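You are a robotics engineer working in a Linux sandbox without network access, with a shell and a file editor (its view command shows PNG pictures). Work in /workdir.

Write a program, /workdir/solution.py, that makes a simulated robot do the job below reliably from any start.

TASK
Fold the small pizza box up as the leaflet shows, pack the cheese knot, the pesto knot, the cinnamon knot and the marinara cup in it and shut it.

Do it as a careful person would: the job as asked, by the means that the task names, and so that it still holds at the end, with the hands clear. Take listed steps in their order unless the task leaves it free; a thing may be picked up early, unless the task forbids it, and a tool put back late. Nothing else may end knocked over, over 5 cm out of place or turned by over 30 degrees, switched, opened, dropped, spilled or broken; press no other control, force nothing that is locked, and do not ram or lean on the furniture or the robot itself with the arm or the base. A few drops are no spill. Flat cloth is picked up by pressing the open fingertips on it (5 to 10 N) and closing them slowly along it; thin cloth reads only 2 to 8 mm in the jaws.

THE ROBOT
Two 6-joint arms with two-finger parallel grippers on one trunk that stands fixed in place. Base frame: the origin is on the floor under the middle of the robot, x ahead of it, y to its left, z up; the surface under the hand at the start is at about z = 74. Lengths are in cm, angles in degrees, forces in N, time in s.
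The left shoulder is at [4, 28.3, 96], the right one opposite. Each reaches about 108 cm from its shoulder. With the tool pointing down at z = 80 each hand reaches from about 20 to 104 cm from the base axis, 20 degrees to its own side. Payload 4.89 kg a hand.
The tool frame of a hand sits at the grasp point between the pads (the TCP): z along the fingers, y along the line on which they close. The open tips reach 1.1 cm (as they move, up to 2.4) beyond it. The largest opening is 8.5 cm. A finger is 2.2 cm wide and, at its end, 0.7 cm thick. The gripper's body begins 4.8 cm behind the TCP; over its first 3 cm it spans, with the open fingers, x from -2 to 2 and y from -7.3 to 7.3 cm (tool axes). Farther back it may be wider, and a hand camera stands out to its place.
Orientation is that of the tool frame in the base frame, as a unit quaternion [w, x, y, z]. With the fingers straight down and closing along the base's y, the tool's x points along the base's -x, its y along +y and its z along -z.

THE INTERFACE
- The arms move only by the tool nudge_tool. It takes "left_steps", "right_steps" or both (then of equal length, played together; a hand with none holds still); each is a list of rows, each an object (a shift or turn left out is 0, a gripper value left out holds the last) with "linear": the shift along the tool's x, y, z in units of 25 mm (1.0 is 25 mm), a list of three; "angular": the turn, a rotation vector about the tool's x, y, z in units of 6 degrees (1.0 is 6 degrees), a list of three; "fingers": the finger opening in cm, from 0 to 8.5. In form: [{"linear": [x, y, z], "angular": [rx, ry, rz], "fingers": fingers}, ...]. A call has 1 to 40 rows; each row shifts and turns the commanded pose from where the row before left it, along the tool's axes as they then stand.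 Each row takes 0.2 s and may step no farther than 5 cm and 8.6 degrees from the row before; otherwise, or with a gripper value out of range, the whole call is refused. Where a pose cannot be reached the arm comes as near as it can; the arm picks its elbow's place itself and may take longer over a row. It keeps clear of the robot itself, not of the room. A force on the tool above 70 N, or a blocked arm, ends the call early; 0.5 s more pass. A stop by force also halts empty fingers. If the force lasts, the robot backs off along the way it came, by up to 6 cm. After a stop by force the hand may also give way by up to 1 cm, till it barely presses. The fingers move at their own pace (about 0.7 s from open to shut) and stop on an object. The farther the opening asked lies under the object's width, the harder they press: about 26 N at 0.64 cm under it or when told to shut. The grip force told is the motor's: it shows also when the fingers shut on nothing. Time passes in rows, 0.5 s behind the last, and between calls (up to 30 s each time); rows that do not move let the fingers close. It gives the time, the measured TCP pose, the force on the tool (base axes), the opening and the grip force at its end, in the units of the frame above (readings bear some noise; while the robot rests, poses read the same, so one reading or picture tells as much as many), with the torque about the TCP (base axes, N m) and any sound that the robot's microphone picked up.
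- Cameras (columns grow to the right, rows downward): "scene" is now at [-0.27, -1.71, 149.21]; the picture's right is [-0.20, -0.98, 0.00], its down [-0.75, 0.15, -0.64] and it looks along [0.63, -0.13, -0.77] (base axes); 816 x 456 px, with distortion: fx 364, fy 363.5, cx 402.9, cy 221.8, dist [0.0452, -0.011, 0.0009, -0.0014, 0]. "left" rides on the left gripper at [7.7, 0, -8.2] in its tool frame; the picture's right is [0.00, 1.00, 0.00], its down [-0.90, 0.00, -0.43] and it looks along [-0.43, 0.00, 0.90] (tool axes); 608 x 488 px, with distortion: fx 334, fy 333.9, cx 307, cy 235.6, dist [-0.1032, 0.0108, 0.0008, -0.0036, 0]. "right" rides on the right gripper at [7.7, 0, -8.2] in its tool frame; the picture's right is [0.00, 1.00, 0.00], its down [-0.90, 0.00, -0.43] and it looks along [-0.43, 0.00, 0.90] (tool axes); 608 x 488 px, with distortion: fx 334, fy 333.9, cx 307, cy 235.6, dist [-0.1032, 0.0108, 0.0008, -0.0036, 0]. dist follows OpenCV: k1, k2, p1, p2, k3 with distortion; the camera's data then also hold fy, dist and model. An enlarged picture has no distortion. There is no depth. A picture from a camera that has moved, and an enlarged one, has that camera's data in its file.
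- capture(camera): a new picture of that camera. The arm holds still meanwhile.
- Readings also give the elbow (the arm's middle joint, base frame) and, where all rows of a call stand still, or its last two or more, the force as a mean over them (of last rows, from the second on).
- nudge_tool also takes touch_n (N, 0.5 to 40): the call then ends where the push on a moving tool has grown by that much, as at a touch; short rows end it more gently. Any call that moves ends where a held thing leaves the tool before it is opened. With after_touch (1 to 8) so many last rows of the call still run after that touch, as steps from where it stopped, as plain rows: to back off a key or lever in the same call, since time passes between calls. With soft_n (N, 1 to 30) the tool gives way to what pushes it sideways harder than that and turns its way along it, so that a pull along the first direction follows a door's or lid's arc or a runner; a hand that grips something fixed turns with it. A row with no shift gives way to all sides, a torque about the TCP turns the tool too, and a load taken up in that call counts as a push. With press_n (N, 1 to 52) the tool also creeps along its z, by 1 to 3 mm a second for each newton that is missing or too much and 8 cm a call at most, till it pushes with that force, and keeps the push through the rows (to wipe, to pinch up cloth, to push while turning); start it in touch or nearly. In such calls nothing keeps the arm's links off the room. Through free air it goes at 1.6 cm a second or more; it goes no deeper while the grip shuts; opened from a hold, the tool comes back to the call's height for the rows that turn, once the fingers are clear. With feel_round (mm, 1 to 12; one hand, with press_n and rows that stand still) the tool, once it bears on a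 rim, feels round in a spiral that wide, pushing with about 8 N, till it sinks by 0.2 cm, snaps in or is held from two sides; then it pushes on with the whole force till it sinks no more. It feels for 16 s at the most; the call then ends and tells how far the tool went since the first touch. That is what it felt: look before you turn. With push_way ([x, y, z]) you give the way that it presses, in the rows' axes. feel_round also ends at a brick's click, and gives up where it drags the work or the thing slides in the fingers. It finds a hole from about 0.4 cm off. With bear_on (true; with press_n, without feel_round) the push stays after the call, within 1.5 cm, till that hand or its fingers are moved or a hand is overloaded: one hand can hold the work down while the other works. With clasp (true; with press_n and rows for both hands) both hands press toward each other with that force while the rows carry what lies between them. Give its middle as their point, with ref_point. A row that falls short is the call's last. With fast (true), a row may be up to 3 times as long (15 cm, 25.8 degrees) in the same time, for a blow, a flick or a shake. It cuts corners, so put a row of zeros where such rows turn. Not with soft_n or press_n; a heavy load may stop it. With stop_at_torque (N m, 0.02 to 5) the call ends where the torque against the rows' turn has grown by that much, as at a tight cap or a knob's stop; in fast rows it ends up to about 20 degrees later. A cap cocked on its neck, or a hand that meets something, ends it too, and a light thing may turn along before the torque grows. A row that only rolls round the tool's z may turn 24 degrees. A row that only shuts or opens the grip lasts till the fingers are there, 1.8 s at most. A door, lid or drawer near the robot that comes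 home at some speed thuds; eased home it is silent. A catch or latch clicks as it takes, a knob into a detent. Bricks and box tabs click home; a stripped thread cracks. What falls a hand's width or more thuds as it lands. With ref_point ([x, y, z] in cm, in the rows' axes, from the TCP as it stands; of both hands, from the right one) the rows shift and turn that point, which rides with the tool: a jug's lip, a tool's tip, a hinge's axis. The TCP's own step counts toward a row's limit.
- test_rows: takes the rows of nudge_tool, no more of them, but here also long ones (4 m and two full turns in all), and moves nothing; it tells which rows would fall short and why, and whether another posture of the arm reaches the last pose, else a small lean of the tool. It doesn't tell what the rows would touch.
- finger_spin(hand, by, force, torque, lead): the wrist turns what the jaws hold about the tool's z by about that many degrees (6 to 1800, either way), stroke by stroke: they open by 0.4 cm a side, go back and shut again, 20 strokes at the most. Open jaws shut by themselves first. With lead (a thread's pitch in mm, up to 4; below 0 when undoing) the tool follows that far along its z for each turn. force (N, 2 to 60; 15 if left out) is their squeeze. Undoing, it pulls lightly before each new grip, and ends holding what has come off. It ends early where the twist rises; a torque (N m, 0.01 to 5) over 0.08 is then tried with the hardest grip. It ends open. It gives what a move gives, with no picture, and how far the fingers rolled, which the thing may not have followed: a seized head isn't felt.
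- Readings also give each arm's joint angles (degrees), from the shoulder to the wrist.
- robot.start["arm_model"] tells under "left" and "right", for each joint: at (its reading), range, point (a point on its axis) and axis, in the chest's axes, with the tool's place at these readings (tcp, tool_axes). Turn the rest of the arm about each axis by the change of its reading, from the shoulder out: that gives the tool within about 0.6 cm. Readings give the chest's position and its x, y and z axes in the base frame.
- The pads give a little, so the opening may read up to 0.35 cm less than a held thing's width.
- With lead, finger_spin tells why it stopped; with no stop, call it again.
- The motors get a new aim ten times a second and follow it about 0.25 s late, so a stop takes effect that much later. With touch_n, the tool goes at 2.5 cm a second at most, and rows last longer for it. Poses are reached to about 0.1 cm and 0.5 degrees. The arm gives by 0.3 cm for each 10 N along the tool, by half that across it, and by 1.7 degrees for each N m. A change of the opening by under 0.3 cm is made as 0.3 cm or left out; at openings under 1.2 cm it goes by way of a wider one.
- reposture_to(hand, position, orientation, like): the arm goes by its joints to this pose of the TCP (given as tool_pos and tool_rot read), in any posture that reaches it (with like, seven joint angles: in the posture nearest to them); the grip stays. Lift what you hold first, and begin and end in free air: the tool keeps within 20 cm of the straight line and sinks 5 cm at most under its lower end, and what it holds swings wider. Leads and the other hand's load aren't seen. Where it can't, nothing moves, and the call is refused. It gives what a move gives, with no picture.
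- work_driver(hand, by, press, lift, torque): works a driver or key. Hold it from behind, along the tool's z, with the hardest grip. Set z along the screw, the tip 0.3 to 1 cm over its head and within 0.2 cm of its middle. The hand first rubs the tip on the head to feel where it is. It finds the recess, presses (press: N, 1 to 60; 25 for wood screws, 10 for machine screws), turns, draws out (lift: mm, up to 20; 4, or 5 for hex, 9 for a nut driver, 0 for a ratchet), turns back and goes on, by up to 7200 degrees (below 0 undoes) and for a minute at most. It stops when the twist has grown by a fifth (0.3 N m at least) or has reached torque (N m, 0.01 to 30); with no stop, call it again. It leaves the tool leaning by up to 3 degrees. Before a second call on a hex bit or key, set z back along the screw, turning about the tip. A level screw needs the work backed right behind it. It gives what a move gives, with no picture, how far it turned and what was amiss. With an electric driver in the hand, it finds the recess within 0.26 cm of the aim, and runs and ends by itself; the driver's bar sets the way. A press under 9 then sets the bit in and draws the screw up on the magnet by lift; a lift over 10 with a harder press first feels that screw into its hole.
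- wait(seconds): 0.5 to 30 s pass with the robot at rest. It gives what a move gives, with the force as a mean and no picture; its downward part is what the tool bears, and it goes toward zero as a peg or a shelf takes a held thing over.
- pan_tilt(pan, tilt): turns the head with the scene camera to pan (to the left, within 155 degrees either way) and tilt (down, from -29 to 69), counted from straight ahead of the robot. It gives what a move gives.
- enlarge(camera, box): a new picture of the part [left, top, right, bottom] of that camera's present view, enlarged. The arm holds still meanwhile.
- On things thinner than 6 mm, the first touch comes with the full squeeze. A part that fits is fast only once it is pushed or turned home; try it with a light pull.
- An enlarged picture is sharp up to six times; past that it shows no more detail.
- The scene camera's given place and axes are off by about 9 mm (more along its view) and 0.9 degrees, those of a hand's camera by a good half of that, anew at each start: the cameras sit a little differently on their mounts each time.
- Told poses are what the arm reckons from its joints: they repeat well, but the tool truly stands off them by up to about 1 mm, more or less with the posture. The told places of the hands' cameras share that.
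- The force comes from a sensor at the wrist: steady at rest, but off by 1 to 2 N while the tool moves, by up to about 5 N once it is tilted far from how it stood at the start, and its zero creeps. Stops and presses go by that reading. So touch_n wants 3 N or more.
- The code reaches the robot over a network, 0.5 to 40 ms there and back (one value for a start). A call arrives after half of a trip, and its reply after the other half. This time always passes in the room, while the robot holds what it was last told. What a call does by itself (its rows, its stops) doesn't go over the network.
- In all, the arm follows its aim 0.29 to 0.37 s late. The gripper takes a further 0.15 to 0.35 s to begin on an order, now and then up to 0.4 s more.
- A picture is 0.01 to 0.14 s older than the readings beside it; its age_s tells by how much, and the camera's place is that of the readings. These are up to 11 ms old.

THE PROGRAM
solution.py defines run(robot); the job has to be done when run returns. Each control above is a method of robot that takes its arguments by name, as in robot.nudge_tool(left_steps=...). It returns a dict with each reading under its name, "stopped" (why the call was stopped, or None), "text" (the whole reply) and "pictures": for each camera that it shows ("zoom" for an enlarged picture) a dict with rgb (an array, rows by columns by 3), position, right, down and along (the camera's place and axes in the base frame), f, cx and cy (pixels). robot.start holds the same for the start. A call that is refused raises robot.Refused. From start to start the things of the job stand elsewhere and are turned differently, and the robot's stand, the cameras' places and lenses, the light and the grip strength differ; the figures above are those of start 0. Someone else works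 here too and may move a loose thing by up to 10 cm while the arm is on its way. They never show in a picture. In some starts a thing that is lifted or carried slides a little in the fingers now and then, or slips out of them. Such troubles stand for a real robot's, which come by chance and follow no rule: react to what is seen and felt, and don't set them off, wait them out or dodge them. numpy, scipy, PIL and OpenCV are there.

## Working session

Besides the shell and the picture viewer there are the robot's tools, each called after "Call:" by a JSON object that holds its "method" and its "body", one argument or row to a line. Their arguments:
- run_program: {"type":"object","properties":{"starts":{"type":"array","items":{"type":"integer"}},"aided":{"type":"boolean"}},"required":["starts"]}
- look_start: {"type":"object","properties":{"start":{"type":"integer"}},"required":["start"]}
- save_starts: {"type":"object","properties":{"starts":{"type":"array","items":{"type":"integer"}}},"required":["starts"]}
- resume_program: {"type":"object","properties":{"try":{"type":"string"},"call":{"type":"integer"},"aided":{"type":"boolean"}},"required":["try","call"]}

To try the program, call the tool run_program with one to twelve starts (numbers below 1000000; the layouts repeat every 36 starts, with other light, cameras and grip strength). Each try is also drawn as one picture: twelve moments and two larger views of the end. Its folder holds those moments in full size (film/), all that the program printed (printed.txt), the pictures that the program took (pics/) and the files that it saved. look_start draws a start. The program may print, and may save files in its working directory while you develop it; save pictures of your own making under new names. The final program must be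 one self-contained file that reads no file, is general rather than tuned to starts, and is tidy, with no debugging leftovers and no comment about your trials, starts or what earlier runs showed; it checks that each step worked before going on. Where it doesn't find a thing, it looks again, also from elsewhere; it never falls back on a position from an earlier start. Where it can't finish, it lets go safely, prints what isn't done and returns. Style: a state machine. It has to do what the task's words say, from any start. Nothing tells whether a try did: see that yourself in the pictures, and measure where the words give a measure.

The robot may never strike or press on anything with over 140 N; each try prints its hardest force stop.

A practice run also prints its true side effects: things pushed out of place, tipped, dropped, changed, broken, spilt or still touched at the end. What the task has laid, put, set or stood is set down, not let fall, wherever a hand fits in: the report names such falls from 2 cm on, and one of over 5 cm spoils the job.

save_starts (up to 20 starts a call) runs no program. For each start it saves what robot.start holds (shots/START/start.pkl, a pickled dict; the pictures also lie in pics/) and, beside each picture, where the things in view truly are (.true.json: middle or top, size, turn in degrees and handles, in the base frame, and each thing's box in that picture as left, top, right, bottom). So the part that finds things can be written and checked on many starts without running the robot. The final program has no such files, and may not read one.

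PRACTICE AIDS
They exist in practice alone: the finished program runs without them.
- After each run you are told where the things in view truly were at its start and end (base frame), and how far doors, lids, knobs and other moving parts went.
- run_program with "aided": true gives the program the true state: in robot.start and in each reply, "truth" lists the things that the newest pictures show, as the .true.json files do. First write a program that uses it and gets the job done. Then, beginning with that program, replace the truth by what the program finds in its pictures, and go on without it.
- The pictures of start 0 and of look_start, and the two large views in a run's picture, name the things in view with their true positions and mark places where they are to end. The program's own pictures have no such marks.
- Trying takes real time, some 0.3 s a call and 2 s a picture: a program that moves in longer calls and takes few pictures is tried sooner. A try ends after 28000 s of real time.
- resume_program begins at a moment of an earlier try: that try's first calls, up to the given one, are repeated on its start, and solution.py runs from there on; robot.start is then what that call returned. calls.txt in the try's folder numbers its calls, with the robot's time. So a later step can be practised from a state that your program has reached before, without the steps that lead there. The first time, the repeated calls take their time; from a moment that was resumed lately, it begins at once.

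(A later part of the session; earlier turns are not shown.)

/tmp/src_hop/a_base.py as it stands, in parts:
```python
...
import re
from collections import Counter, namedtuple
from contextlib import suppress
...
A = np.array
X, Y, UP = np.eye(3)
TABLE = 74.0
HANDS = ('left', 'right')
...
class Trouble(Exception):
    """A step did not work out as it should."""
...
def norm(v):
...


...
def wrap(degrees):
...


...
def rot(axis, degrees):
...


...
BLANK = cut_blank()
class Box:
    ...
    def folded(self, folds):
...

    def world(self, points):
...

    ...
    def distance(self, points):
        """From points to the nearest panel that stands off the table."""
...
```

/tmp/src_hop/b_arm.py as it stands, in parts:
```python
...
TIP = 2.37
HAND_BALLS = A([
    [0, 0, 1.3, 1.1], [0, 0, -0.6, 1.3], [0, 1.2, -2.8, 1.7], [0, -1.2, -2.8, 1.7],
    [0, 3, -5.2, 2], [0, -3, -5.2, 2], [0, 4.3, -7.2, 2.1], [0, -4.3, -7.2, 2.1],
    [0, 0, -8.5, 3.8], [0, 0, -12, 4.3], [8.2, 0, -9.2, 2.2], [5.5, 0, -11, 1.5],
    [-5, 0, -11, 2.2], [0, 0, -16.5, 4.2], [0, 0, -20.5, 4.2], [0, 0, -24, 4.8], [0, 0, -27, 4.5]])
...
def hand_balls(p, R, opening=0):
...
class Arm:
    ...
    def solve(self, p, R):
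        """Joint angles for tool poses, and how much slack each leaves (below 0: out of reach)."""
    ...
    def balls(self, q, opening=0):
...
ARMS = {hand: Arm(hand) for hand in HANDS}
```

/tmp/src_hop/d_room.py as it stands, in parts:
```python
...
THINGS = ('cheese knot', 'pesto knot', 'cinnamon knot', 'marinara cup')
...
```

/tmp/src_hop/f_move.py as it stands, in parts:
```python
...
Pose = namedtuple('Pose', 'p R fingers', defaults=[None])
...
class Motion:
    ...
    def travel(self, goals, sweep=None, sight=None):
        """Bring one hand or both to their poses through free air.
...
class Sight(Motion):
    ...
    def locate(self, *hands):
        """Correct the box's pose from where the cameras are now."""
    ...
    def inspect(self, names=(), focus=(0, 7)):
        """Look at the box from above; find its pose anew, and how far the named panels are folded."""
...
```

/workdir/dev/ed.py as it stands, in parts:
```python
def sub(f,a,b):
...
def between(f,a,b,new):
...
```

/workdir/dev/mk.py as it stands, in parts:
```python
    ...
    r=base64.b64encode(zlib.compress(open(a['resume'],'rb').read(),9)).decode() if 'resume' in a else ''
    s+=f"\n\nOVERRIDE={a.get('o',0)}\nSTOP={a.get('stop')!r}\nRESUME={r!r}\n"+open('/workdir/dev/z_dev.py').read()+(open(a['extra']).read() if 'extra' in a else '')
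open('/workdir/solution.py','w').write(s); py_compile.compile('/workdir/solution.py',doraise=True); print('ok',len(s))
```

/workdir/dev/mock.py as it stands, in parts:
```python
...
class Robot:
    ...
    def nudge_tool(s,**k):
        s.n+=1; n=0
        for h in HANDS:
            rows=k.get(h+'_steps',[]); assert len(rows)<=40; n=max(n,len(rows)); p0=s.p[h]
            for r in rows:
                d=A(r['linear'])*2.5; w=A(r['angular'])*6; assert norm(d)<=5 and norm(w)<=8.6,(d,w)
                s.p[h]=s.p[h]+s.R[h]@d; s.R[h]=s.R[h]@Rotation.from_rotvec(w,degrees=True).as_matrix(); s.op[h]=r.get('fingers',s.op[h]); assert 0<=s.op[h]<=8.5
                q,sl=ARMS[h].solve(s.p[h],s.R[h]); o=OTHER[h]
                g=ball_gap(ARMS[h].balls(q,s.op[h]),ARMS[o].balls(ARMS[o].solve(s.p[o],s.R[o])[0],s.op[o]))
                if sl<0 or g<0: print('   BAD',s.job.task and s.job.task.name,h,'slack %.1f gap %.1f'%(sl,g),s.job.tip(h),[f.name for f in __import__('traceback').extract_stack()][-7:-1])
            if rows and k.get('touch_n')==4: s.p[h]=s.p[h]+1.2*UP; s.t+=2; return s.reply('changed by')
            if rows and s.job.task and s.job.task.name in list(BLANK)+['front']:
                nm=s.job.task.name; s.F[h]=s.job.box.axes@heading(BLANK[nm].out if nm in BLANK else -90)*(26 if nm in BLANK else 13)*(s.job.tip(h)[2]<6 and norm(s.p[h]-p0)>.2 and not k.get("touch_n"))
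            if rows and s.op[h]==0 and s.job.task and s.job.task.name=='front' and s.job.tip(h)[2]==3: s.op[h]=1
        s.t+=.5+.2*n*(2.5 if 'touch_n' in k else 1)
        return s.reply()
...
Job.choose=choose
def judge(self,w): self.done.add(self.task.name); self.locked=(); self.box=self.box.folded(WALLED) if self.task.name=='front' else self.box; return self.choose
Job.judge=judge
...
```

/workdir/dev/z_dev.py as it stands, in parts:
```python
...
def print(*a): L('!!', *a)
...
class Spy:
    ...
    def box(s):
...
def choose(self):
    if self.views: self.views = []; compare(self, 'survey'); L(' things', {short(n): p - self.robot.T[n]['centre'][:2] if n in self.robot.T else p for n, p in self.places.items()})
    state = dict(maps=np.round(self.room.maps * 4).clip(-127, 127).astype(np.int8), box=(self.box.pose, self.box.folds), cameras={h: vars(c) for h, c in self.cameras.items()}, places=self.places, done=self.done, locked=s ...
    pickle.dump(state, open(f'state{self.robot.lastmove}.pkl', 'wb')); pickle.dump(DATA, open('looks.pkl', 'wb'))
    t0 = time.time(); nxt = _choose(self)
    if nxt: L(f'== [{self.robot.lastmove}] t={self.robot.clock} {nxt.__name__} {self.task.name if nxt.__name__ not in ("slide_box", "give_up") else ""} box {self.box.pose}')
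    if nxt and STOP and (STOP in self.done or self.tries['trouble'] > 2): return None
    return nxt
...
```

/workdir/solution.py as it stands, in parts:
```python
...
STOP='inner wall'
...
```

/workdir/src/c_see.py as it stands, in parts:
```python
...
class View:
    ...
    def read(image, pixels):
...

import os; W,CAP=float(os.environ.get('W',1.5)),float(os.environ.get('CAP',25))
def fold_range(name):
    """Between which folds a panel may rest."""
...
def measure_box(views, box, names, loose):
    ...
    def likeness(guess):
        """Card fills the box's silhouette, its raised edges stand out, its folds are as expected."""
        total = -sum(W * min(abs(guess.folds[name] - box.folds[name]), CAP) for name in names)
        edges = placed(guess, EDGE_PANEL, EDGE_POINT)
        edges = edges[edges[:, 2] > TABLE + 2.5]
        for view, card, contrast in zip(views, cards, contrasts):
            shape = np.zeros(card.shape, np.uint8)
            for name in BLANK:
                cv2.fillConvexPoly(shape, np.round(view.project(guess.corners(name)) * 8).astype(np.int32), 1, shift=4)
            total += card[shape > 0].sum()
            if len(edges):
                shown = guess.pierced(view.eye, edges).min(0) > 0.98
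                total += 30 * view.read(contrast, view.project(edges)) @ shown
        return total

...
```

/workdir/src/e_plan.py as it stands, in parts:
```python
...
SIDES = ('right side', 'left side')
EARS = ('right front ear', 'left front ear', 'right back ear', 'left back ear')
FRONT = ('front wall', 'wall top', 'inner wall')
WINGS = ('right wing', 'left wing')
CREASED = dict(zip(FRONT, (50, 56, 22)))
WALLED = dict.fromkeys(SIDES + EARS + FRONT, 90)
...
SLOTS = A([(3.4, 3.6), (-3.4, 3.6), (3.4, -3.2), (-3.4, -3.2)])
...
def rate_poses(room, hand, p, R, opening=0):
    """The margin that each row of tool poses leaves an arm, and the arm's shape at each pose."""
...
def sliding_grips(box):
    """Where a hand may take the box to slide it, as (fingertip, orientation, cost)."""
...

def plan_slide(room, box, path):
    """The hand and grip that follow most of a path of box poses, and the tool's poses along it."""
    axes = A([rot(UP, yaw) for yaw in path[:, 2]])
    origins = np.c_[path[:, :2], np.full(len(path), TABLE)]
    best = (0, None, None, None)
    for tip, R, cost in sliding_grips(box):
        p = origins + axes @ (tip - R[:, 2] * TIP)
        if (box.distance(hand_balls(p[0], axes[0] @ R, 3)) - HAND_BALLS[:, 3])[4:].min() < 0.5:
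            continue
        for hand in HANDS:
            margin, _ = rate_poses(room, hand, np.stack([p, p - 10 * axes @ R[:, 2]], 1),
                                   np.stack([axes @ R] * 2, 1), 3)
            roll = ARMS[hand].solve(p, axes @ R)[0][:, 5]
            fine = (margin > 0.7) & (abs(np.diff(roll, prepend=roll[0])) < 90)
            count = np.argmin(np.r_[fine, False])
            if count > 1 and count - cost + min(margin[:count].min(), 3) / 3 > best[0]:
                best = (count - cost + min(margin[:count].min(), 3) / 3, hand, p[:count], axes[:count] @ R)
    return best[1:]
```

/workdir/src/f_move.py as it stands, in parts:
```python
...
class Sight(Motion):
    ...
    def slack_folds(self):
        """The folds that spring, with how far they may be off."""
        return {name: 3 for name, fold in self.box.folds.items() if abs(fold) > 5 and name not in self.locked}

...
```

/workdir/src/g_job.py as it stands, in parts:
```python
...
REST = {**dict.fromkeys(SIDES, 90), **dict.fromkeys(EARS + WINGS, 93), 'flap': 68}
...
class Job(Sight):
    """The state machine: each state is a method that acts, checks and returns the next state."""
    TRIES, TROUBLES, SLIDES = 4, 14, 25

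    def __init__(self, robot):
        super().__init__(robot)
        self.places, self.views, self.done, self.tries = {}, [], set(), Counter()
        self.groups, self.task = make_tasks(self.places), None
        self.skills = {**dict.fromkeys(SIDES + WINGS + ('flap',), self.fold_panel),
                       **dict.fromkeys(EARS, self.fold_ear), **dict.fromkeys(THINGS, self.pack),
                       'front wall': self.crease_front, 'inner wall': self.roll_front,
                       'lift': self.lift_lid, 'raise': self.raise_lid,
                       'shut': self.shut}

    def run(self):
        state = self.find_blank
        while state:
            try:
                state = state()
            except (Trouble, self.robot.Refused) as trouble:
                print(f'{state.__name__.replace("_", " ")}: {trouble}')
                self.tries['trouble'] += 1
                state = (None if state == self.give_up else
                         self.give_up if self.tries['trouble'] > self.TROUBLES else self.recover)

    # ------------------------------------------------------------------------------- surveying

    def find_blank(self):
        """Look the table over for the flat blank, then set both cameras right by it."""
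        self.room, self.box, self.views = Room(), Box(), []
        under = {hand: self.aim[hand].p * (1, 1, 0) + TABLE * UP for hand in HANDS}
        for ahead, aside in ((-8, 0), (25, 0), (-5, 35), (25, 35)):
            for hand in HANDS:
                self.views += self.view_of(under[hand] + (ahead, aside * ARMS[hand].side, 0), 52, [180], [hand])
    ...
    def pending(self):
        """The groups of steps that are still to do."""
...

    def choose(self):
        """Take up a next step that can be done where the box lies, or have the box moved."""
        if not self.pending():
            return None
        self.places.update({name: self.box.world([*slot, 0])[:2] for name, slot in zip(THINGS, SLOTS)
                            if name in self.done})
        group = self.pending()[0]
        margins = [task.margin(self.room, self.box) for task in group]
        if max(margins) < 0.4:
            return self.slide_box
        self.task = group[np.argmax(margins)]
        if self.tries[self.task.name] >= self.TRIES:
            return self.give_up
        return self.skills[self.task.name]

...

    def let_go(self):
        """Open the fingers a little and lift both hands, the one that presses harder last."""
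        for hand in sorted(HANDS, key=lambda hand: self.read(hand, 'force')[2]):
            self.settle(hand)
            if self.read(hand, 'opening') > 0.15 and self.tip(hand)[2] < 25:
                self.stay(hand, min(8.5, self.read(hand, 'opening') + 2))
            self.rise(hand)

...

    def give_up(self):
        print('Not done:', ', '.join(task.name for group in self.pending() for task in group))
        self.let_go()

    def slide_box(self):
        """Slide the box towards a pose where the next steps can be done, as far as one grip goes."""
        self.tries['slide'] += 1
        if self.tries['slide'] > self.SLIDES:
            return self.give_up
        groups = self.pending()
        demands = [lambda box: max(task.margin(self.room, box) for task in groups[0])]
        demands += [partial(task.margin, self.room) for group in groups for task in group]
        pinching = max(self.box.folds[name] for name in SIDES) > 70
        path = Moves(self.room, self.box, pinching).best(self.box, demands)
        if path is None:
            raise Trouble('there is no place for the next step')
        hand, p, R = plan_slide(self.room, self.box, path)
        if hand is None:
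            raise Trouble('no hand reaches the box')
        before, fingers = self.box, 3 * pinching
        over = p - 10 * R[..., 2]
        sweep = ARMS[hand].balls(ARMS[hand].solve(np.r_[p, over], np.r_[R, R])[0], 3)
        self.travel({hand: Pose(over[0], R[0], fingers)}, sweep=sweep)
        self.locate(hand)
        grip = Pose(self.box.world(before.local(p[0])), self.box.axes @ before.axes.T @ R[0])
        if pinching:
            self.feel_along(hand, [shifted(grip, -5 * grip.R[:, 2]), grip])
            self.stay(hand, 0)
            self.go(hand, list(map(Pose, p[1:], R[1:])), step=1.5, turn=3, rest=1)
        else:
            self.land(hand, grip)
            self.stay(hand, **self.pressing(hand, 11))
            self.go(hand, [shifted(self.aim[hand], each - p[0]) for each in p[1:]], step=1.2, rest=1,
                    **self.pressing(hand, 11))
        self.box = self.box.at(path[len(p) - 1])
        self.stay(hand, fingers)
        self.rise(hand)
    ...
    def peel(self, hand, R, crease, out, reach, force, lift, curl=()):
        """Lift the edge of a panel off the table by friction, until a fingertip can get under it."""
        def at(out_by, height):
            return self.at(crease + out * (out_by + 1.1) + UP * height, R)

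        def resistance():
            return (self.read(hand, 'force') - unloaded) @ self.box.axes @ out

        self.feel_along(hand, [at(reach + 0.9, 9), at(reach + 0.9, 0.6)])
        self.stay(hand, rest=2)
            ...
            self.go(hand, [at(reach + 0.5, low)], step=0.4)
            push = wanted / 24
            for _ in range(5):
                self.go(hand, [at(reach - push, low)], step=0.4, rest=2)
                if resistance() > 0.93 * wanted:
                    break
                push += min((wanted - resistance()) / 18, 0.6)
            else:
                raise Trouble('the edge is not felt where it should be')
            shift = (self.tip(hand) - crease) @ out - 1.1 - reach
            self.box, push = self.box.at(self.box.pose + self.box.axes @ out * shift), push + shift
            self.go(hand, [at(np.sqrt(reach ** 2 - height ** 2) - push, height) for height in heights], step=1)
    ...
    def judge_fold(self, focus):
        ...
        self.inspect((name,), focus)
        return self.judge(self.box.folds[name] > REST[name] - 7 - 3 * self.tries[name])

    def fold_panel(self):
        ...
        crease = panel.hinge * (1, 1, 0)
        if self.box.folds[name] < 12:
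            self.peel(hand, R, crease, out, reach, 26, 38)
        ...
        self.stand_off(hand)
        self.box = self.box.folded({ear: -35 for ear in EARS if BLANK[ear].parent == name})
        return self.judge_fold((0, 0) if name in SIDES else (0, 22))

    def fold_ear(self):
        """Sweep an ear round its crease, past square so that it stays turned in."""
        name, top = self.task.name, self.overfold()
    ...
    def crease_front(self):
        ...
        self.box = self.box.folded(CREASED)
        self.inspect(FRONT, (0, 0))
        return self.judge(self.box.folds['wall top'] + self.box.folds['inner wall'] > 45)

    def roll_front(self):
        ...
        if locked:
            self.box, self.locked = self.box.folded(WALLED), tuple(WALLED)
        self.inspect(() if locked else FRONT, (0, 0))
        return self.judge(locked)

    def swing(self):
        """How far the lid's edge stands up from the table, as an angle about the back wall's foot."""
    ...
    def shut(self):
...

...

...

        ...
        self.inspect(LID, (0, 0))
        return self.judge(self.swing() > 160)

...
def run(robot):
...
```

```bash
cd /workdir && cat > /tmp/p1.py <<'EOF'
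exec(open('/workdir/dev/ed.py').read())
sub('c_see.py','''import os; W,CAP=float(os.environ.get('W',1.5)),float(os.environ.get('CAP',25))
''','')
sub('c_see.py','sum(W * min(abs(guess.folds[name] - box.folds[name]), CAP) for','sum(3 * min(abs(guess.folds[name] - box.folds[name]), 35) for')
sub('g_job.py','''    TRIES, TROUBLES, SLIDES = 4, 14, 25
''','''    TRIES, TROUBLES, STATES = 6, 16, 170
''')
sub('g_job.py','''self.places, self.views, self.done, self.tries = {}, [], set(), Counter()''','''self.places, self.views, self.done, self.failures = {}, [], set(), defaultdict(list)''')
sub('a_base.py','from collections import Counter, namedtuple','from collections import defaultdict, namedtuple')
between('g_job.py','    def run(self):','    # ----','''    def run(self):
        state, troubles = self.find_blank, 0
        for _ in range(self.STATES):
            try:
                state = state()
            except (Trouble, self.robot.Refused) as trouble:
                print(f'{state.__name__.replace("_", " ")}: {trouble}')
                if state in self.skills.values():
                    self.failures[self.task.name] += [self.box.pose] * (1 + isinstance(trouble, Blocked))
                troubles += 1
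                state = self.recover if troubles <= self.TROUBLES else None
            if state is None:
                break
        if self.pending():
            print('Not done:', ', '.join(task.name for group in self.pending() for task in group))
            with suppress(Trouble, self.robot.Refused):
                self.let_go()

''')
between('g_job.py','    def choose(self):','    def let_go(self):','''    def margin(self, task, box):
        """How well a pose of the box suits a step; not at all where that step has failed twice."""
        near = [norm((box.pose - pose)[:2]) < 5 and abs(wrap(box.pose[2] - pose[2])) < 15
                for pose in self.failures[task.name]]
        return -9 if sum(near) > 1 else task.margin(self.room, box)

    def choose(self):
        """Take up a next step that can be done where the box lies, or have the box moved."""
        if not self.pending() or max(map(len, self.failures.values()), default=0) > self.TRIES:
            return None
        self.places.update({name: self.box.world([*slot, 0])[:2] for name, slot in zip(THINGS, SLOTS)
                            if name in self.done})
        group = self.pending()[0]
        margins = [self.margin(task, self.box) for task in group]
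        if max(margins) < 0.4:
            return self.slide_box
        self.task = group[np.argmax(margins)]
        return self.skills[self.task.name]

    def judge(self, worked):
        """Note how the present step came out."""
        if worked:
            self.done.add(self.task.name)
        else:
            self.failures[self.task.name].append(self.box.pose)
        return self.choose

''')
between('g_job.py','    def give_up(self):','    def slide_box','')
sub('g_job.py','''        self.tries['slide'] += 1
        if self.tries['slide'] > self.SLIDES:
            return self.give_up
''','')
sub('g_job.py','''max(task.margin(self.room, box) for task in groups[0])]
        demands += [partial(task.margin, self.room) for group''','''max(self.margin(task, box) for task in groups[0])]
        demands += [partial(self.margin, task) for group''')
between('g_job.py','''        hand, p, R = plan_slide(self.room, self.box, path)''','''        self.locate(hand)
        grip =''','''        before, fingers = self.box, 3 * pinching
        for hand, p, R in plan_slides(self.room, self.box, path)[:6]:
            over = p - 10 * R[..., 2]
            sweep = ARMS[hand].balls(ARMS[hand].solve(np.r_[p, over], np.r_[R, R])[0], 3)
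            with suppress(Blocked):
                self.travel({hand: Pose(over[0], R[0], fingers)}, sweep=sweep)
                break
        else:
            raise Trouble('no hand reaches the box')
''')
between('e_plan.py','def plan_slide(',None,'''def plan_slides(room, box, path):
    """Hands with their tool poses along a path of box poses, those first that follow most of it."""
    axes = A([rot(UP, yaw) for yaw in path[:, 2]])
    origins = np.c_[path[:, :2], np.full(len(path), TABLE)]
    plans = []
    for tip, R, cost in sliding_grips(box):
        p, turned = origins + axes @ (tip - R[:, 2] * TIP), axes @ R
        if (box.distance(hand_balls(p[0], turned[0], 3)) - HAND_BALLS[:, 3])[4:].min() < 0.5:
            continue
        for hand in HANDS:
            margin, _ = rate_poses(room, hand, np.stack([p, p - 10 * turned[..., 2]], 1),
                                   np.stack([turned] * 2, 1), 3)
            roll = ARMS[hand].solve(p, turned)[0][:, 5]
            fine = (margin > 0.7) & (abs(np.diff(roll, prepend=roll[0])) < 90)
            count = np.argmin(np.r_[fine, False])
            if count > 1:
                plans.append((cost - count - min(margin[:count].min(), 3) / 3, hand, p[:count], turned[:count]))
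    return [plan[1:] for plan in sorted(plans, key=lambda plan: plan[0])]
''')
sub('g_job.py','''            else:
                raise Trouble('the edge is not felt where it should be')
''','''            else:
                if resistance() < 6:
                    return
                raise Trouble('the box gives way')
''')
sub('g_job.py','''        """Lift the edge of a panel off the table by friction, until a fingertip can get under it."""''','''        """Lift a panel's edge off the table by friction, unless it stands up enough to give way."""''')
sub('g_job.py','''        if self.box.folds[name] < 12:''','''        if self.box.folds[name] < 30:''')
sub('g_job.py','''        return self.judge(self.box.folds[name] > REST[name] - 7 - 3 * self.tries[name])''','''        return self.judge(self.box.folds[name] > REST[name] - 8 - 3 * len(self.failures[name]))''')
sub('g_job.py','''        self.box = self.box.folded({ear: -35 for ear in EARS if BLANK[ear].parent == name})
        return self.judge_fold((0, 0) if name in SIDES else (0, 22))''','''        self.judge_fold((0, 0) if name in SIDES else (0, 22))
        if self.box.folds[name] > 60:
            self.box = self.box.folded({ear: -32 for ear in EARS if BLANK[ear].parent == name})
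        return self.choose''')
sub('g_job.py','''        self.inspect(FRONT, (0, 0))
        return self.judge(self.box.folds['wall top'] + self.box.folds['inner wall'] > 45)''','''        self.inspect(FRONT, (0, 4))
        creased = self.box.folds['wall top'] + self.box.folds['inner wall'] > 45
        if creased and self.box.folds['front wall'] > 35:
            self.box = self.box.folded(CREASED)
        return self.judge(creased)''')
sub('g_job.py','''            self.box, self.locked = self.box.folded(WALLED), tuple(WALLED)
''','''            self.box, self.locked = self.box.folded(WALLED), tuple(WALLED)
        elif self.failures['inner wall']:
            self.done.remove('front wall')
''')
sub('e_plan.py','CREASED = dict(zip(FRONT, (50, 56, 22)))','CREASED = dict(zip(FRONT, (50, 56, 27)))')
sub('f_move.py','''        return {name: 3 for name, fold''','''        return {name: 8 if name in FRONT else 3 for name, fold''')
sub('g_job.py','''self.judge(self.swing() > 160)''','''self.judge(self.box.folds['back wall'] > 80 and self.box.folds['lid'] > 84)''')
EOF
python3 /tmp/p1.py
python3 - <<'EOF'
s=open('/workdir/dev/z_dev.py').read()
s=s.replace("(STOP in self.done or self.tries['trouble'] > 2)","(STOP in self.done or sum(map(len, self.failures.values())) > 2)")
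s=s.replace("""if nxt and STOP and""","""if nxt and sum(map(len, self.failures.values())) > 7: return None
    if nxt and STOP and""")
open('/workdir/dev/z_dev.py','w').write(s)
s=open('/workdir/dev/mock.py').read()
s=s.replace("s.job.task.name in list(BLANK)+['front']","s.job.task.name in BLANK").replace("(26 if nm in BLANK else 13)","(13 if nm=='front wall' else 26)").replace("s.job.task.name=='front' and","s.job.task.name=='inner wall' and").replace("if self.task.name=='front' else","if self.task.name=='inner wall' else")
open('/workdir/dev/mock.py','w').write(s)
EOF
grep -n "swing()" src/*.py; time OMP_NUM_THREADS=1 python3 dev/mock.py 039 044
```

```text
src/g_job.py:346:        return self.judge(self.swing() > 6)
src/g_job.py:364:        return self.judge(self.swing() > 12)
039_start12 ls@0 SLIDE@43 rs@75 lfe@119 rbe@153 lbe@195 SLIDE@235 rfe@270 fw@304 iw@350 rw@407 SLIDE@458 f@475 lw@520 l@565 r@596 ck@634 pk@659 ck@692 mc@727 s@760 calls 325 cpu 6
039_start0 rs@0 ls@46 rbe@92 SLIDE@130 lfe@150 lbe@188 rfe@227 fw@268 SLIDE@317 iw@339 rw@399 SLIDE@444 lw@466 f@509 SLIDE@554 l@575 r@603 ck@639 pk@673 ck@695 mc@718 s@748 calls 331 cpu 8
039_start2 SLIDE@0 rs@18 SLIDE@65 ls@82 lbe@127 rbe@164 SLIDE@201 lfe@233 rfe@265 fw@297 iw@346 rw@401 f@456 SLIDE@501 lw@517 SLIDE@565 l@590 r@620 ck@655 pk@685 ck@711 mc@736 s@764 calls 331 cpu 7
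039_start29 ls@0 SLIDE@49 rs@64 lfe@109 rbe@143 lbe@183 SLIDE@216 rfe@245 fw@284 iw@329 rw@386 SLIDE@431 f@445 lw@491 l@540 r@570 ck@605 pk@639 ck@665 mc@691 s@720 calls 323 cpu 7
039_start30 SLIDE@0 ls@18 SLIDE@66 rs@83 rbe@126 SLIDE@158 rfe@189 lfe@228 lbe@262 SLIDE@293 fw@326 SLIDE@375 iw@413 rw@470 f@519 SLIDE@561 lw@577 SLIDE@623 l@653 r@680 ck@716 pk@745 ck@771 mc@800 s@825 calls 352 cpu 7
039_start4 rs@0 SLIDE@47 ls@63 rfe@107 lbe@145 rbe@180 lfe@219 fw@266 SLIDE@309 iw@338 lw@397 f@442 rw@484 l@527 SLIDE@563 r@595 ck@640 pk@669 ck@697 mc@728 s@756 calls 326 cpu 7
044_start0 rs@0 ls@45 rbe@90 SLIDE@128 lfe@158 lbe@192 rfe@228 fw@264 SLIDE@314 iw@343 rw@400 SLIDE@444 f@467 lw@513 l@560 r@589 ck@625 pk@658 ck@690 mc@720 SLIDE@748 s@771 calls 334 cpu 7
044_start13 SLIDE@0 rs@16 SLIDE@63 ls@85 rfe@129 lfe@165 rbe@203 lbe@240 fw@275 iw@324 rw@386 SLIDE@431 f@449 lw@493 SLIDE@537 l@556 r@588 ck@621 pk@644 ck@670 mc@699 s@724 calls 328 cpu 8
044_start2 SLIDE@0 rs@18 SLIDE@67 ls@84 lbe@129 rbe@165 SLIDE@203 rfe@235 lfe@271 fw@300 iw@349 f@404 rw@449 SLIDE@496 lw@512 SLIDE@554 l@582 r@611 ck@646 pk@677 ck@702 mc@728 s@755 calls 331 cpu 7
044_start29 ls@0 SLIDE@50 rs@69 rbe@115 lfe@149 rfe@186 lbe@225 fw@263 iw@310 lw@368 f@412 rw@461 SLIDE@505 l@532 r@561 ck@596 pk@626 ck@657 mc@688 s@720 calls 319 cpu 8
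044_start30 SLIDE@0 ls@18 SLIDE@66 rs@83 rbe@126 SLIDE@158 rfe@190 lfe@229 lbe@263 SLIDE@293 fw@329 SLIDE@376 iw@415 rw@472 f@521 SLIDE@565 lw@590 l@636 SLIDE@664 r@679 ck@718 pk@744 ck@767 mc@790 s@813 calls 350 cpu 7
044_start4 rs@0 SLIDE@47 ls@62 rbe@106 lbe@142 rfe@177 lfe@214 fw@259 SLIDE@303 iw@329 rw@389 f@432 lw@477 SLIDE@529 l@559 r@594 ck@630 pk@656 ck@684 mc@715 s@743 calls 322 cpu 7
real	0m46.166s
user	1m27.371s
sys	0m0.528s
```

```bash
cd /workdir && python3 dev/mk.py o=0
```

```text
ok 99824
```

Call:
{"method": "run_program", "body": {
  "starts": [1,5,6,8,9,10,11,14,15,16,17,18],
  "aided": true
}}

```text
start 1: the program ran to its end; ended at 1163 s after 493 calls; force stops 0; side effects: none; picture: runs/046_start1/film.png
truly, at the start (base frame, cm): small pizza box middle [83.0, -19.7, 74.1], turned -171.0 degrees; cheese knot middle [57.4, 5.7, 75.7], turned 1.0 degrees; small pizza box inside top [83.0, -19.9, 74.3], turned -171.0 degrees; pesto knot middle [65.8, 5.9, 75.7], turned 51.0 degrees; cinnamon knot middle [57.3, 14.1, 75.7], turned 101.0 degrees; marinara cup middle [65.7, 14.3, 75.7], turned 1.0 degrees; small pizza box right back ear middle [73.2, -33.5, 74.1], turned to 0.0 degrees (shut 90.0, open 0.0); small pizza box right lid wing middle [76.0, -45.3, 74.1], turned to 0.0 degrees (shut 90.0, open 0.0); order tray middle [61.6, 10.0, 74.6], turned 1.0 degrees; small pizza box right side middle [71.4, -21.5, 74.1], turned to 0.0 degrees (shut 90.0, open 0.0); small pizza box back wall middle [84.8, -31.8, 74.1], turned to -0.0 degrees (shut 90.0, open 0.0); small pizza box lid middle [86.6, -43.3, 74.1], turned to -0.0 degrees (shut 90.0, open 0.0); small pizza box lid flap middle [88.3, -54.5, 74.1],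 turned to 0.0 degrees (shut 90.0, open 0.0); small pizza box right front ear middle [69.5, -9.3, 74.1], turned to -0.0 degrees (shut 90.0, open 0.0); small pizza box left lid wing middle [97.2, -42.1, 74.1], turned to 0.0 degrees (shut 90.0, open 0.0); small pizza box left back ear middle [96.4, -30.0, 74.1], turned to 0.0 degrees (shut 90.0, open 0.0)
truly, at the end (base frame, cm): small pizza box middle [84.1, -17.8, 74.1], turned 172.0 degrees; cheese knot middle [80.2, -20.8, 75.6], turned -6.0 degrees; small pizza box inside top [84.0, -17.9, 74.3], turned 172.0 degrees; pesto knot middle [86.8, -21.7, 75.6], turned 37.0 degrees; cinnamon knot middle [81.1, -14.0, 75.6], turned 92.0 degrees; marinara cup middle [87.7, -15.0, 75.6], turned 10.0 degrees; small pizza box wall top middle [85.4, -8.5, 79.3], turned to 88.0 degrees (shut 90.0, open 0.0); small pizza box front wall middle [85.4, -8.2, 76.7], turned to 89.4 degrees (shut 90.0, open 0.0); small pizza box lid flap middle [85.3, -9.3, 77.1], turned to 87.8 degrees (shut 90.0, open 0.0); small pizza box inner wall middle [85.3, -8.9, 76.8], turned to 91.2 degrees (shut 90.0, open 0.0); small pizza box lid middle [84.0, -18.4, 79.2], turned to 92.0 degrees (shut 90.0, open 0.0); small pizza box right lid wing middle [75.4, -16.9, 77.2], turned to 91.2 degrees (shut 90.0, open 0.0); small pizza box right side middle [75.0, -16.5, 76.7], turned to 89.9 degrees (shut 90.0, open 0.0); small pizza box right back ear middle [76.5, -25.9, 76.7], turned to 93.8 degrees (shut 90.0, open 0.0); small pizza box back wall middle [82.7, -27.4, 76.7], turned to 88.0 degrees (shut 90.0, open 0.0); small pizza box left lid wing middle [92.6, -19.3, 77.2], turned to 90.7 degrees (shut 90.0, open 0.0)
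truly, parts that move: small pizza box right back ear turns from 90 (shut) to 0 (open) degrees: 0 at the start, -68.1 to 167.1 on the way, 93.8 at the end; small pizza box right lid wing turns from 90 (shut) to 0 (open) degrees: 0 at the start, 0 to 157.4 on the way, 91.2 at the end; small pizza box right side turns from 90 (shut) to 0 (open) degrees: 0 at the start, 0 to 157.7 on the way, 89.9 at the end; small pizza box back wall turns from 90 (shut) to 0 (open) degrees: -0 at the start, -0.3 to 90.7 on the way, 88 at the end; small pizza box lid turns from 90 (shut) to 0 (open) degrees: -0 at the start, -1.4 to 92 on the way, 92 at the end; small pizza box lid flap turns from 90 (shut) to 0 (open) degrees: 0 at the start, 0 to 121.4 on the way, 87.8 at the end; small pizza box right front ear turns from 90 (shut) to 0 (open) degrees: -0 at the start, -68.1 to 164 on the way, 89.6 at the end; small pizza box left lid wing turns from 90 (shut) to 0 (open) degrees: 0 at the start, 0 to 156.4 on the way, 90.7 at the end

start 5: the program ran to its end; ended at 1288 s after 502 calls; force stops 2, the hardest at 70 N; side effects: none; picture: runs/046_start5/film.png
truly, at the start (base frame, cm): small pizza box middle [78.0, -23.2, 74.1], turned 166.0 degrees; cheese knot middle [82.9, 13.7, 75.7], turned -44.0 degrees; small pizza box inside top [77.9, -23.4, 74.3], turned 166.0 degrees; pesto knot middle [89.0, 7.9, 75.7], turned 6.0 degrees; cinnamon knot middle [88.7, 19.8, 75.7], turned 56.0 degrees; marinara cup middle [94.8, 14.0, 75.7], turned -44.0 degrees; small pizza box right back ear middle [63.7, -32.2, 74.1], turned to 0.0 degrees (shut 90.0, open 0.0); small pizza box right side middle [66.6, -20.4, 74.1], turned to 0.0 degrees (shut 90.0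, open 0.0); small pizza box right lid wing middle [61.7, -44.2, 74.1], turned to 0.0 degrees (shut 90.0, open 0.0); small pizza box back wall middle [75.0, -35.1, 74.1], turned to -0.0 degrees (shut 90.0, open 0.0); small pizza box right front ear middle [69.5, -8.5, 74.1], turned to -0.0 degrees (shut 90.0, open 0.0); small pizza box lid middle [72.2, -46.5, 74.1], turned to 0.0 degrees (shut 90.0, open 0.0); small pizza box front wall middle [80.9, -11.4, 74.1], turned to -0.0 degrees (shut 90.0, open 0.0); small pizza box wall top middle [81.6, -8.6, 74.1], turned to -0.0 degrees (shut 90.0, open 0.0); small pizza box inner wall middle [82.3, -5.8, 74.1], turned to 0.0 degrees (shut 90.0, open 0.0); small pizza box left back ear middle [86.4, -37.9, 74.1], turned to 0.0 degrees (shut 90.0, open 0.0)
truly, at the end (base frame, cm): small pizza box middle [72.4, -9.6, 74.1], turned -155.0 degrees; cheese knot middle [70.9, -14.1, 75.6], turned -42.0 degrees; small pizza box inside top [72.5, -9.7, 74.3], turned -155.0 degrees; pesto knot middle [77.1, -11.4, 75.6], turned 6.0 degrees; cinnamon knot middle [67.8, -8.1, 75.6], turned 56.0 degrees; marinara cup middle [94.8, 14.0, 75.7], turned -44.0 degrees; small pizza box left lid wing middle [88.9, -25.0, 83.6], turned to 91.6 degrees (shut 90.0, open 0.0); small pizza box left back ear middle [81.9, -15.4, 76.6], turned to 92.5 degrees (shut 90.0, open 0.0); small pizza box left side middle [80.7, -5.8, 76.7], turned to 91.2 degrees (shut 90.0, open 0.0); small pizza box lid middle [81.4, -29.3, 81.8], turned to 4.5 degrees (shut 90.0, open 0.0); small pizza box wall top middle [68.5, -1.1, 79.3], turned to 88.8 degrees (shut 90.0, open 0.0); small pizza box right lid wing middle [73.1, -32.2, 83.7], turned to 89.8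 degrees (shut 90.0, open 0.0); small pizza box right back ear middle [70.5, -20.6, 76.7], turned to 91.4 degrees (shut 90.0, open 0.0); small pizza box back wall middle [77.3, -20.4, 75.4], turned to 29.5 degrees (shut 90.0, open 0.0); small pizza box lid flap middle [84.4, -35.8, 89.0], turned to 68.3 degrees (shut 90.0, open 0.0); small pizza box inner wall middle [68.7, -1.4, 76.8], turned to 90.4 degrees (shut 90.0, open 0.0)
truly, parts that move: small pizza box right back ear turns from 90 (shut) to 0 (open) degrees: 0 at the start, -68.9 to 161.8 on the way, 91.4 at the end; small pizza box right side turns from 90 (shut) to 0 (open) degrees: 0 at the start, 0 to 158 on the way, 90.7 at the end; small pizza box right lid wing turns from 90 (shut) to 0 (open) degrees: 0 at the start, 0 to 155 on the way, 89.8 at the end; small pizza box back wall turns from 90 (shut) to 0 (open) degrees: -0 at the start, -0.1 to 90 on the way, 29.5 at the end; small pizza box right front ear turns from 90 (shut) to 0 (open) degrees: -0 at the start, -68.9 to 164.5 on the way, 89.6 at the end; small pizza box lid turns from 90 (shut) to 0 (open) degrees: 0 at the start, 0 to 18.9 on the way, 4.5 at the end; small pizza box front wall turns from 90 (shut) to 0 (open) degrees: -0 at the start, -0 to 90.5 on the way, 89.4 at the end; small pizza box wall top turns from 90 (shut) to 0 (open) degrees: -0 at the start, -0 to 97.7 on the way, 88.8 at the end

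start 6: the program ran to its end; ended at 1404 s after 609 calls; force stops 0; side effects: none; picture: runs/046_start6/film.png
truly, at the start (base frame, cm): small pizza box middle [71.8, -9.4, 74.1], turned -118.0 degrees; cheese knot middle [43.9, 20.3, 75.7], turned -73.0 degrees; small pizza box inside top [72.0, -9.5, 74.3], turned -118.0 degrees; pesto knot middle [46.4, 12.3, 75.7], turned -23.0 degrees; cinnamon knot middle [52.0, 22.7, 75.7], turned 27.0 degrees; marinara cup middle [54.4, 14.7, 75.7], turned -73.0 degrees; small pizza box right front ear middle [55.5, -14.0, 74.1], turned to -0.0 degrees (shut 90.0, open 0.0); small pizza box front wall middle [61.1, -3.7, 74.1], turned to -0.0 degrees (shut 90.0, open 0.0); small pizza box wall top middle [58.5, -2.3, 74.1], turned to -0.0 degrees (shut 90.0, open 0.0); small pizza box inner wall middle [56.0, -1.0, 74.1], turned to -0.0 degrees (shut 90.0, open 0.0); small pizza box right side middle [66.3, -19.8, 74.1], turned to 0.0 degrees (shut 90.0, open 0.0); order tray middle [49.2, 17.5, 74.6], turned -73.0 degrees; small pizza box left front ear middle [66.6, 6.7, 74.1], turned to -0.0 degrees (shut 90.0, open 0.0); small pizza box right back ear middle [77.1, -25.5, 74.1], turned to 0.0 degrees (shut 90.0, open 0.0); small pizza box left side middle [77.4, 0.9, 74.1], turned to 0.0 degrees (shut 90.0, open 0.0); small pizza box back wall middle [82.6, -15.2, 74.1], turned to -0.0 degrees (shut 90.0, open 0.0)
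truly, at the end (base frame, cm): small pizza box middle [68.4, -4.3, 74.1], turned -159.0 degrees; cheese knot middle [66.4, -8.8, 75.6], turned -67.0 degrees; small pizza box inside top [68.5, -4.5, 74.3], turned -159.0 degrees; pesto knot middle [73.0, -6.6, 75.6], turned -20.0 degrees; cinnamon knot middle [64.1, -2.4, 75.6], turned 31.0 degrees; marinara cup middle [70.5, -0.2, 75.6], turned -70.0 degrees; small pizza box lid flap middle [78.6, -31.1, 89.0], turned to 69.7 degrees (shut 90.0, open 0.0); small pizza box lid middle [76.1, -24.6, 81.8], turned to 5.9 degrees (shut 90.0, open 0.0); small pizza box right lid wing middle [67.7, -26.9, 83.6], turned to 92.1 degrees (shut 90.0, open 0.0); small pizza box left lid wing middle [83.9, -20.7, 83.6], turned to 90.4 degrees (shut 90.0, open 0.0); small pizza box right back ear middle [65.8, -15.2, 76.7], turned to 91.4 degrees (shut 90.0, open 0.0); small pizza box right side middle [59.8, -7.6, 76.7], turned to 89.9 degrees (shut 90.0, open 0.0); small pizza box back wall middle [72.6, -15.5, 75.4], turned to 28.6 degrees (shut 90.0, open 0.0); small pizza box left back ear middle [77.5, -10.7, 76.7], turned to 92.2 degrees (shut 90.0, open 0.0); small pizza box wall top middle [65.1, 4.4, 79.3], turned to 85.2 degrees (shut 90.0, open 0.0); small pizza box left side middle [76.9, -1.1, 76.7], turned to 90.3 degrees (shut 90.0, open 0.0)
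truly, parts that move: small pizza box right front ear turns from 90 (shut) to 0 (open) degrees: -0 at the start, -54.8 to 162.1 on the way, 89.6 at the end; small pizza box front wall turns from 90 (shut) to 0 (open) degrees: -0 at the start, -0 to 90.5 on the way, 89.5 at the end; small pizza box wall top turns from 90 (shut) to 0 (open) degrees: -0 at the start, -0 to 97.6 on the way, 85.2 at the end; small pizza box inner wall turns from 90 (shut) to 0 (open) degrees: -0 at the start, -0 to 105 on the way, 94 at the end; small pizza box right side turns from 90 (shut) to 0 (open) degrees: 0 at the start, 0 to 153.7 on the way, 89.9 at the end; small pizza box left front ear turns from 90 (shut) to 0 (open) degrees: -0 at the start, -67.3 to 164 on the way, 89.6 at the end; small pizza box right back ear turns from 90 (shut) to 0 (open) degrees: 0 at the start, -54.7 to 162.3 on the way, 91.4 at the end; small pizza box left side turns from 90 (shut) to 0 (open) degrees: 0 at the start, 0 to 157.6 on the way, 90.3 at the end

start 8: the program ran to its end; ended at 680 s after 293 calls; force stops 0; side effects: none; picture: runs/046_start8/film.png
truly, at the start (base frame, cm): small pizza box middle [70.2, -12.4, 74.1], turned -145.0 degrees; cheese knot middle [61.0, 28.8, 75.7], turned -161.0 degrees; small pizza box inside top [70.3, -12.6, 74.3], turned -145.0 degrees; pesto knot middle [53.0, 26.1, 75.7], turned -111.0 degrees; cinnamon knot middle [63.7, 20.9, 75.7], turned -61.0 degrees; marinara cup middle [55.8, 18.2, 75.7], turned -161.0 degrees; small pizza box right side middle [60.6, -19.2, 74.1], turned to -0.0 degrees (shut 90.0, open 0.0); small pizza box right front ear middle [53.6, -9.2, 74.1], turned to -0.0 degrees (shut 90.0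, open 0.0); order tray middle [58.4, 23.5, 74.6], turned -161.0 degrees; small pizza box front wall middle [63.1, -2.5, 74.1], turned to -0.0 degrees (shut 90.0, open 0.0); small pizza box wall top middle [61.5, -0.1, 74.1], turned to -0.0 degrees (shut 90.0, open 0.0); small pizza box inner wall middle [59.8, 2.2, 74.1], turned to 0.0 degrees (shut 90.0, open 0.0); small pizza box right back ear middle [67.7, -29.1, 74.1], turned to 0.0 degrees (shut 90.0, open 0.0); small pizza box back wall middle [77.3, -22.4, 74.1], turned to -0.0 degrees (shut 90.0, open 0.0); small pizza box left side middle [79.8, -5.7, 74.1], turned to 0.0 degrees (shut 90.0, open 0.0); small pizza box left front ear middle [72.7, 4.3, 74.1], turned to -0.0 degrees (shut 90.0, open 0.0)
truly, at the end (base frame, cm): small pizza box middle [70.0, -12.9, 74.2], turned -128.0 degrees; cheese knot middle [61.0, 28.8, 75.7], turned -161.0 degrees; small pizza box inside top [70.1, -13.0, 74.3], turned -128.0 degrees; pesto knot middle [53.0, 26.1, 75.7], turned -111.0 degrees; cinnamon knot middle [63.7, 20.9, 75.7], turned -61.0 degrees; marinara cup middle [55.8, 18.2, 75.7], turned -161.0 degrees; small pizza box inner wall middle [60.9, -5.8, 80.7], turned to 22.5 degrees (shut 90.0, open 0.0); small pizza box wall top middle [59.7, -4.9, 78.3], turned to 53.9 degrees (shut 90.0, open 0.0); small pizza box front wall middle [61.0, -5.9, 76.0], turned to 47.4 degrees (shut 90.0, open 0.0); small pizza box left front ear middle [66.4, -2.3, 76.7], turned to 89.3 degrees (shut 90.0, open 0.0); small pizza box right front ear middle [58.8, -12.1, 76.7], turned to 89.3 degrees (shut 90.0, open 0.0); small pizza box left back ear middle [81.2, -13.7, 76.7], turned to 91.3 degrees (shut 90.0, open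 0.0); small pizza box left side middle [75.6, -5.7, 76.7], turned to 89.9 degrees (shut 90.0, open 0.0); small pizza box right side middle [64.4, -20.2, 76.7], turned to 89.7 degrees (shut 90.0, open 0.0); small pizza box right back ear middle [73.3, -23.5, 76.7], turned to 93.3 degrees (shut 90.0, open 0.0); order tray middle [58.4, 23.5, 74.6], turned -161.0 degrees
truly, parts that move: small pizza box right side turns from 90 (shut) to 0 (open) degrees: -0 at the start, -0 to 156 on the way, 89.7 at the end; small pizza box right front ear turns from 90 (shut) to 0 (open) degrees: -0 at the start, -62.3 to 162.7 on the way, 89.3 at the end; small pizza box front wall turns from 90 (shut) to 0 (open) degrees: -0 at the start, -0 to 88.8 on the way, 47.4 at the end; small pizza box wall top turns from 90 (shut) to 0 (open) degrees: -0 at the start, -0 to 97.7 on the way, 53.9 at the end; small pizza box inner wall turns from 90 (shut) to 0 (open) degrees: 0 at the start, 0 to 45.8 on the way, 22.5 at the end; small pizza box right back ear turns from 90 (shut) to 0 (open) degrees: 0 at the start, -62.3 to 165 on the way, 93.3 at the end; small pizza box back wall turns from 90 (shut) to 0 (open) degrees: -0 at the start, -0.2 to 0.2 on the way, -0 at the end; small pizza box left side turns from 90 (shut) to 0 (open) degrees: 0 at the start, 0 to 157.3 on the way, 89.9 at the end

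start 9: the program ran to its end; ended at 1215 s after 512 calls; force stops 1, the hardest at 70 N; side effects: checked napkin was pushed out of place; picture: runs/046_start9/film.png
truly, at the start (base frame, cm): small pizza box middle [36.6, -57.8, 74.1], turned -178.0 degrees; cheese knot middle [49.4, -16.8, 75.7], turned 156.0 degrees; small pizza box inside top [36.6, -58.0, 74.3], turned -178.0 degrees; pesto knot middle [41.7, -13.3, 75.7], turned -154.0 degrees; cinnamon knot middle [45.9, -24.4, 75.7], turned -104.0 degrees; marinara cup middle [38.3, -21.0, 75.7], turned 156.0 degrees; order tray middle [43.8, -18.9, 74.6], turned 156.0 degrees; small pizza box left side middle [48.3, -57.4, 74.1], turned to 0.0 degrees (shut 90.0, open 0.0); small pizza box left front ear middle [47.8, -45.2, 74.1], turned to -0.0 degrees (shut 90.0, open 0.0); box leaflet middle [74.6, -59.9, 87.3], turned -96.0 degrees; small pizza box left back ear middle [48.7, -69.6, 74.1], turned to 0.0 degrees (shut 90.0, open 0.0); small pizza box front wall middle [36.1, -45.6, 74.1], turned to -0.0 degrees (shut 90.0, open 0.0); small pizza box wall top middle [36.0, -42.7, 74.1], turned to -0.0 degrees (shut 90.0, open 0.0); small pizza box back wall middle [37.0, -70.1, 74.1], turned to -0.0 degrees (shut 90.0, open 0.0); small pizza box inner wall middle [35.9, -39.9, 74.1], turned to 0.0 degrees (shut 90.0, open 0.0); small pizza box right side middle [24.9, -58.3, 74.1], turned to 0.0 degrees (shut 90.0, open 0.0)
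truly, at the end (base frame, cm): small pizza box middle [46.8, -50.1, 74.1], turned 166.0 degrees; cheese knot middle [42.8, -53.0, 75.6], turned 164.0 degrees; small pizza box inside top [46.8, -50.3, 74.3], turned 166.0 degrees; pesto knot middle [49.3, -54.4, 75.6], turned -142.0 degrees; cinnamon knot middle [44.1, -46.3, 75.6], turned -94.0 degrees; marinara cup middle [50.9, -48.2, 75.6], turned 150.0 degrees; small pizza box wall top middle [49.1, -41.1, 79.3], turned to 87.6 degrees (shut 90.0, open 0.0); small pizza box front wall middle [49.2, -40.7, 76.7], turned to 89.4 degrees (shut 90.0, open 0.0); small pizza box lid middle [46.7, -50.8, 79.3], turned to 92.0 degrees (shut 90.0, open 0.0); small pizza box lid flap middle [48.9, -41.9, 77.2], turned to 87.7 degrees (shut 90.0, open 0.0); small pizza box inner wall middle [49.0, -41.4, 76.8], turned to 91.6 degrees (shut 90.0, open 0.0); small pizza box left lid wing middle [55.1, -52.6, 77.3], turned to 91.5 degrees (shut 90.0, open 0.0); small pizza box left side middle [55.7, -52.3, 76.7], turned to 90.4 degrees (shut 90.0, open 0.0); order tray middle [43.8, -18.9, 74.6], turned 156.0 degrees; small pizza box left back ear middle [50.7, -60.6, 76.7], turned to 92.1 degrees (shut 90.0, open 0.0); small pizza box back wall middle [44.5, -59.6, 76.7], turned to 87.7 degrees (shut 90.0, open 0.0)
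truly, parts that move: small pizza box left side turns from 90 (shut) to 0 (open) degrees: 0 at the start, 0 to 158.6 on the way, 90.4 at the end; small pizza box left front ear turns from 90 (shut) to 0 (open) degrees: -0 at the start, -71 to 168.2 on the way, 89.6 at the end; small pizza box left back ear turns from 90 (shut) to 0 (open) degrees: 0 at the start, -70.9 to 164.5 on the way, 92.1 at the end; small pizza box front wall turns from 90 (shut) to 0 (open) degrees: -0 at the start, -0.2 to 90.5 on the way, 89.4 at the end; small pizza box wall top turns from 90 (shut) to 0 (open) degrees: -0 at the start, -0 to 98 on the way, 87.6 at the end; small pizza box back wall turns from 90 (shut) to 0 (open) degrees: -0 at the start, -1.2 to 90.6 on the way, 87.7 at the end; small pizza box inner wall turns from 90 (shut) to 0 (open) degrees: 0 at the start, 0 to 110.2 on the way, 91.6 at the end; small pizza box right side turns from 90 (shut) to 0 (open) degrees: 0 at the start, 0 to 159.5 on the way, 90 at the end

start 10: the program ran to its end; ended at 1156 s after 486 calls; force stops 0; side effects: none; picture: runs/046_start10/film.png
truly, at the start (base frame, cm): small pizza box middle [48.9, -48.4, 74.1], turned 162.0 degrees; cheese knot middle [38.2, -22.4, 75.7], turned 12.0 degrees; small pizza box inside top [48.8, -48.5, 74.3], turned 162.0 degrees; pesto knot middle [46.4, -20.6, 75.7], turned 62.0 degrees; cinnamon knot middle [36.4, -14.1, 75.7], turned 112.0 degrees; marinara cup middle [44.6, -12.4, 75.7], turned 12.0 degrees; small pizza box back wall middle [45.1, -60.0, 74.1], turned to -0.0 degrees (shut 90.0, open 0.0); small pizza box right back ear middle [34.0, -56.3, 74.1], turned to 0.0 degrees (shut 90.0, open 0.0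); small pizza box right side middle [37.8, -44.7, 74.1], turned to 0.0 degrees (shut 90.0, open 0.0); small pizza box left back ear middle [56.2, -63.6, 74.1], turned to 0.0 degrees (shut 90.0, open 0.0); order tray middle [41.4, -17.4, 74.6], turned 12.0 degrees; small pizza box left side middle [60.0, -52.0, 74.1], turned to 0.0 degrees (shut 90.0, open 0.0); small pizza box lid middle [41.5, -71.1, 74.1], turned to 0.0 degrees (shut 90.0, open 0.0); small pizza box right lid wing middle [31.2, -68.1, 74.1], turned to 0.0 degrees (shut 90.0, open 0.0); small pizza box front wall middle [52.7, -36.7, 74.1], turned to -0.0 degrees (shut 90.0, open 0.0); small pizza box left lid wing middle [51.5, -74.8, 74.1], turned to 0.0 degrees (shut 90.0, open 0.0)
truly, at the end (base frame, cm): small pizza box middle [63.2, -25.3, 74.1], turned 153.0 degrees; cheese knot middle [58.4, -27.2, 75.6], turned -2.0 degrees; small pizza box inside top [63.1, -25.5, 74.3], turned 153.0 degrees; pesto knot middle [64.5, -29.9, 75.6], turned 71.0 degrees; cinnamon knot middle [61.5, -21.2, 75.6], turned 119.0 degrees; marinara cup middle [67.5, -24.1, 75.6], turned 10.0 degrees; small pizza box wall top middle [67.4, -17.0, 79.3], turned to 88.2 degrees (shut 90.0, open 0.0); small pizza box front wall middle [67.5, -16.7, 76.7], turned to 89.4 degrees (shut 90.0, open 0.0); small pizza box lid flap middle [67.0, -17.7, 77.2], turned to 87.7 degrees (shut 90.0, open 0.0); small pizza box inner wall middle [67.2, -17.3, 76.8], turned to 91.0 degrees (shut 90.0, open 0.0); small pizza box lid middle [62.9, -25.9, 79.3], turned to 92.0 degrees (shut 90.0, open 0.0); small pizza box right lid wing middle [55.3, -21.8, 77.3], turned to 91.1 degrees (shut 90.0, open 0.0); small pizza box right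 side middle [55.0, -21.2, 76.7], turned to 90.0 degrees (shut 90.0, open 0.0); small pizza box right back ear middle [53.5, -30.8, 76.7], turned to 92.2 degrees (shut 90.0, open 0.0); small pizza box back wall middle [58.8, -34.1, 76.7], turned to 87.8 degrees (shut 90.0, open 0.0); small pizza box left lid wing middle [70.8, -29.5, 77.3], turned to 91.4 degrees (shut 90.0, open 0.0)
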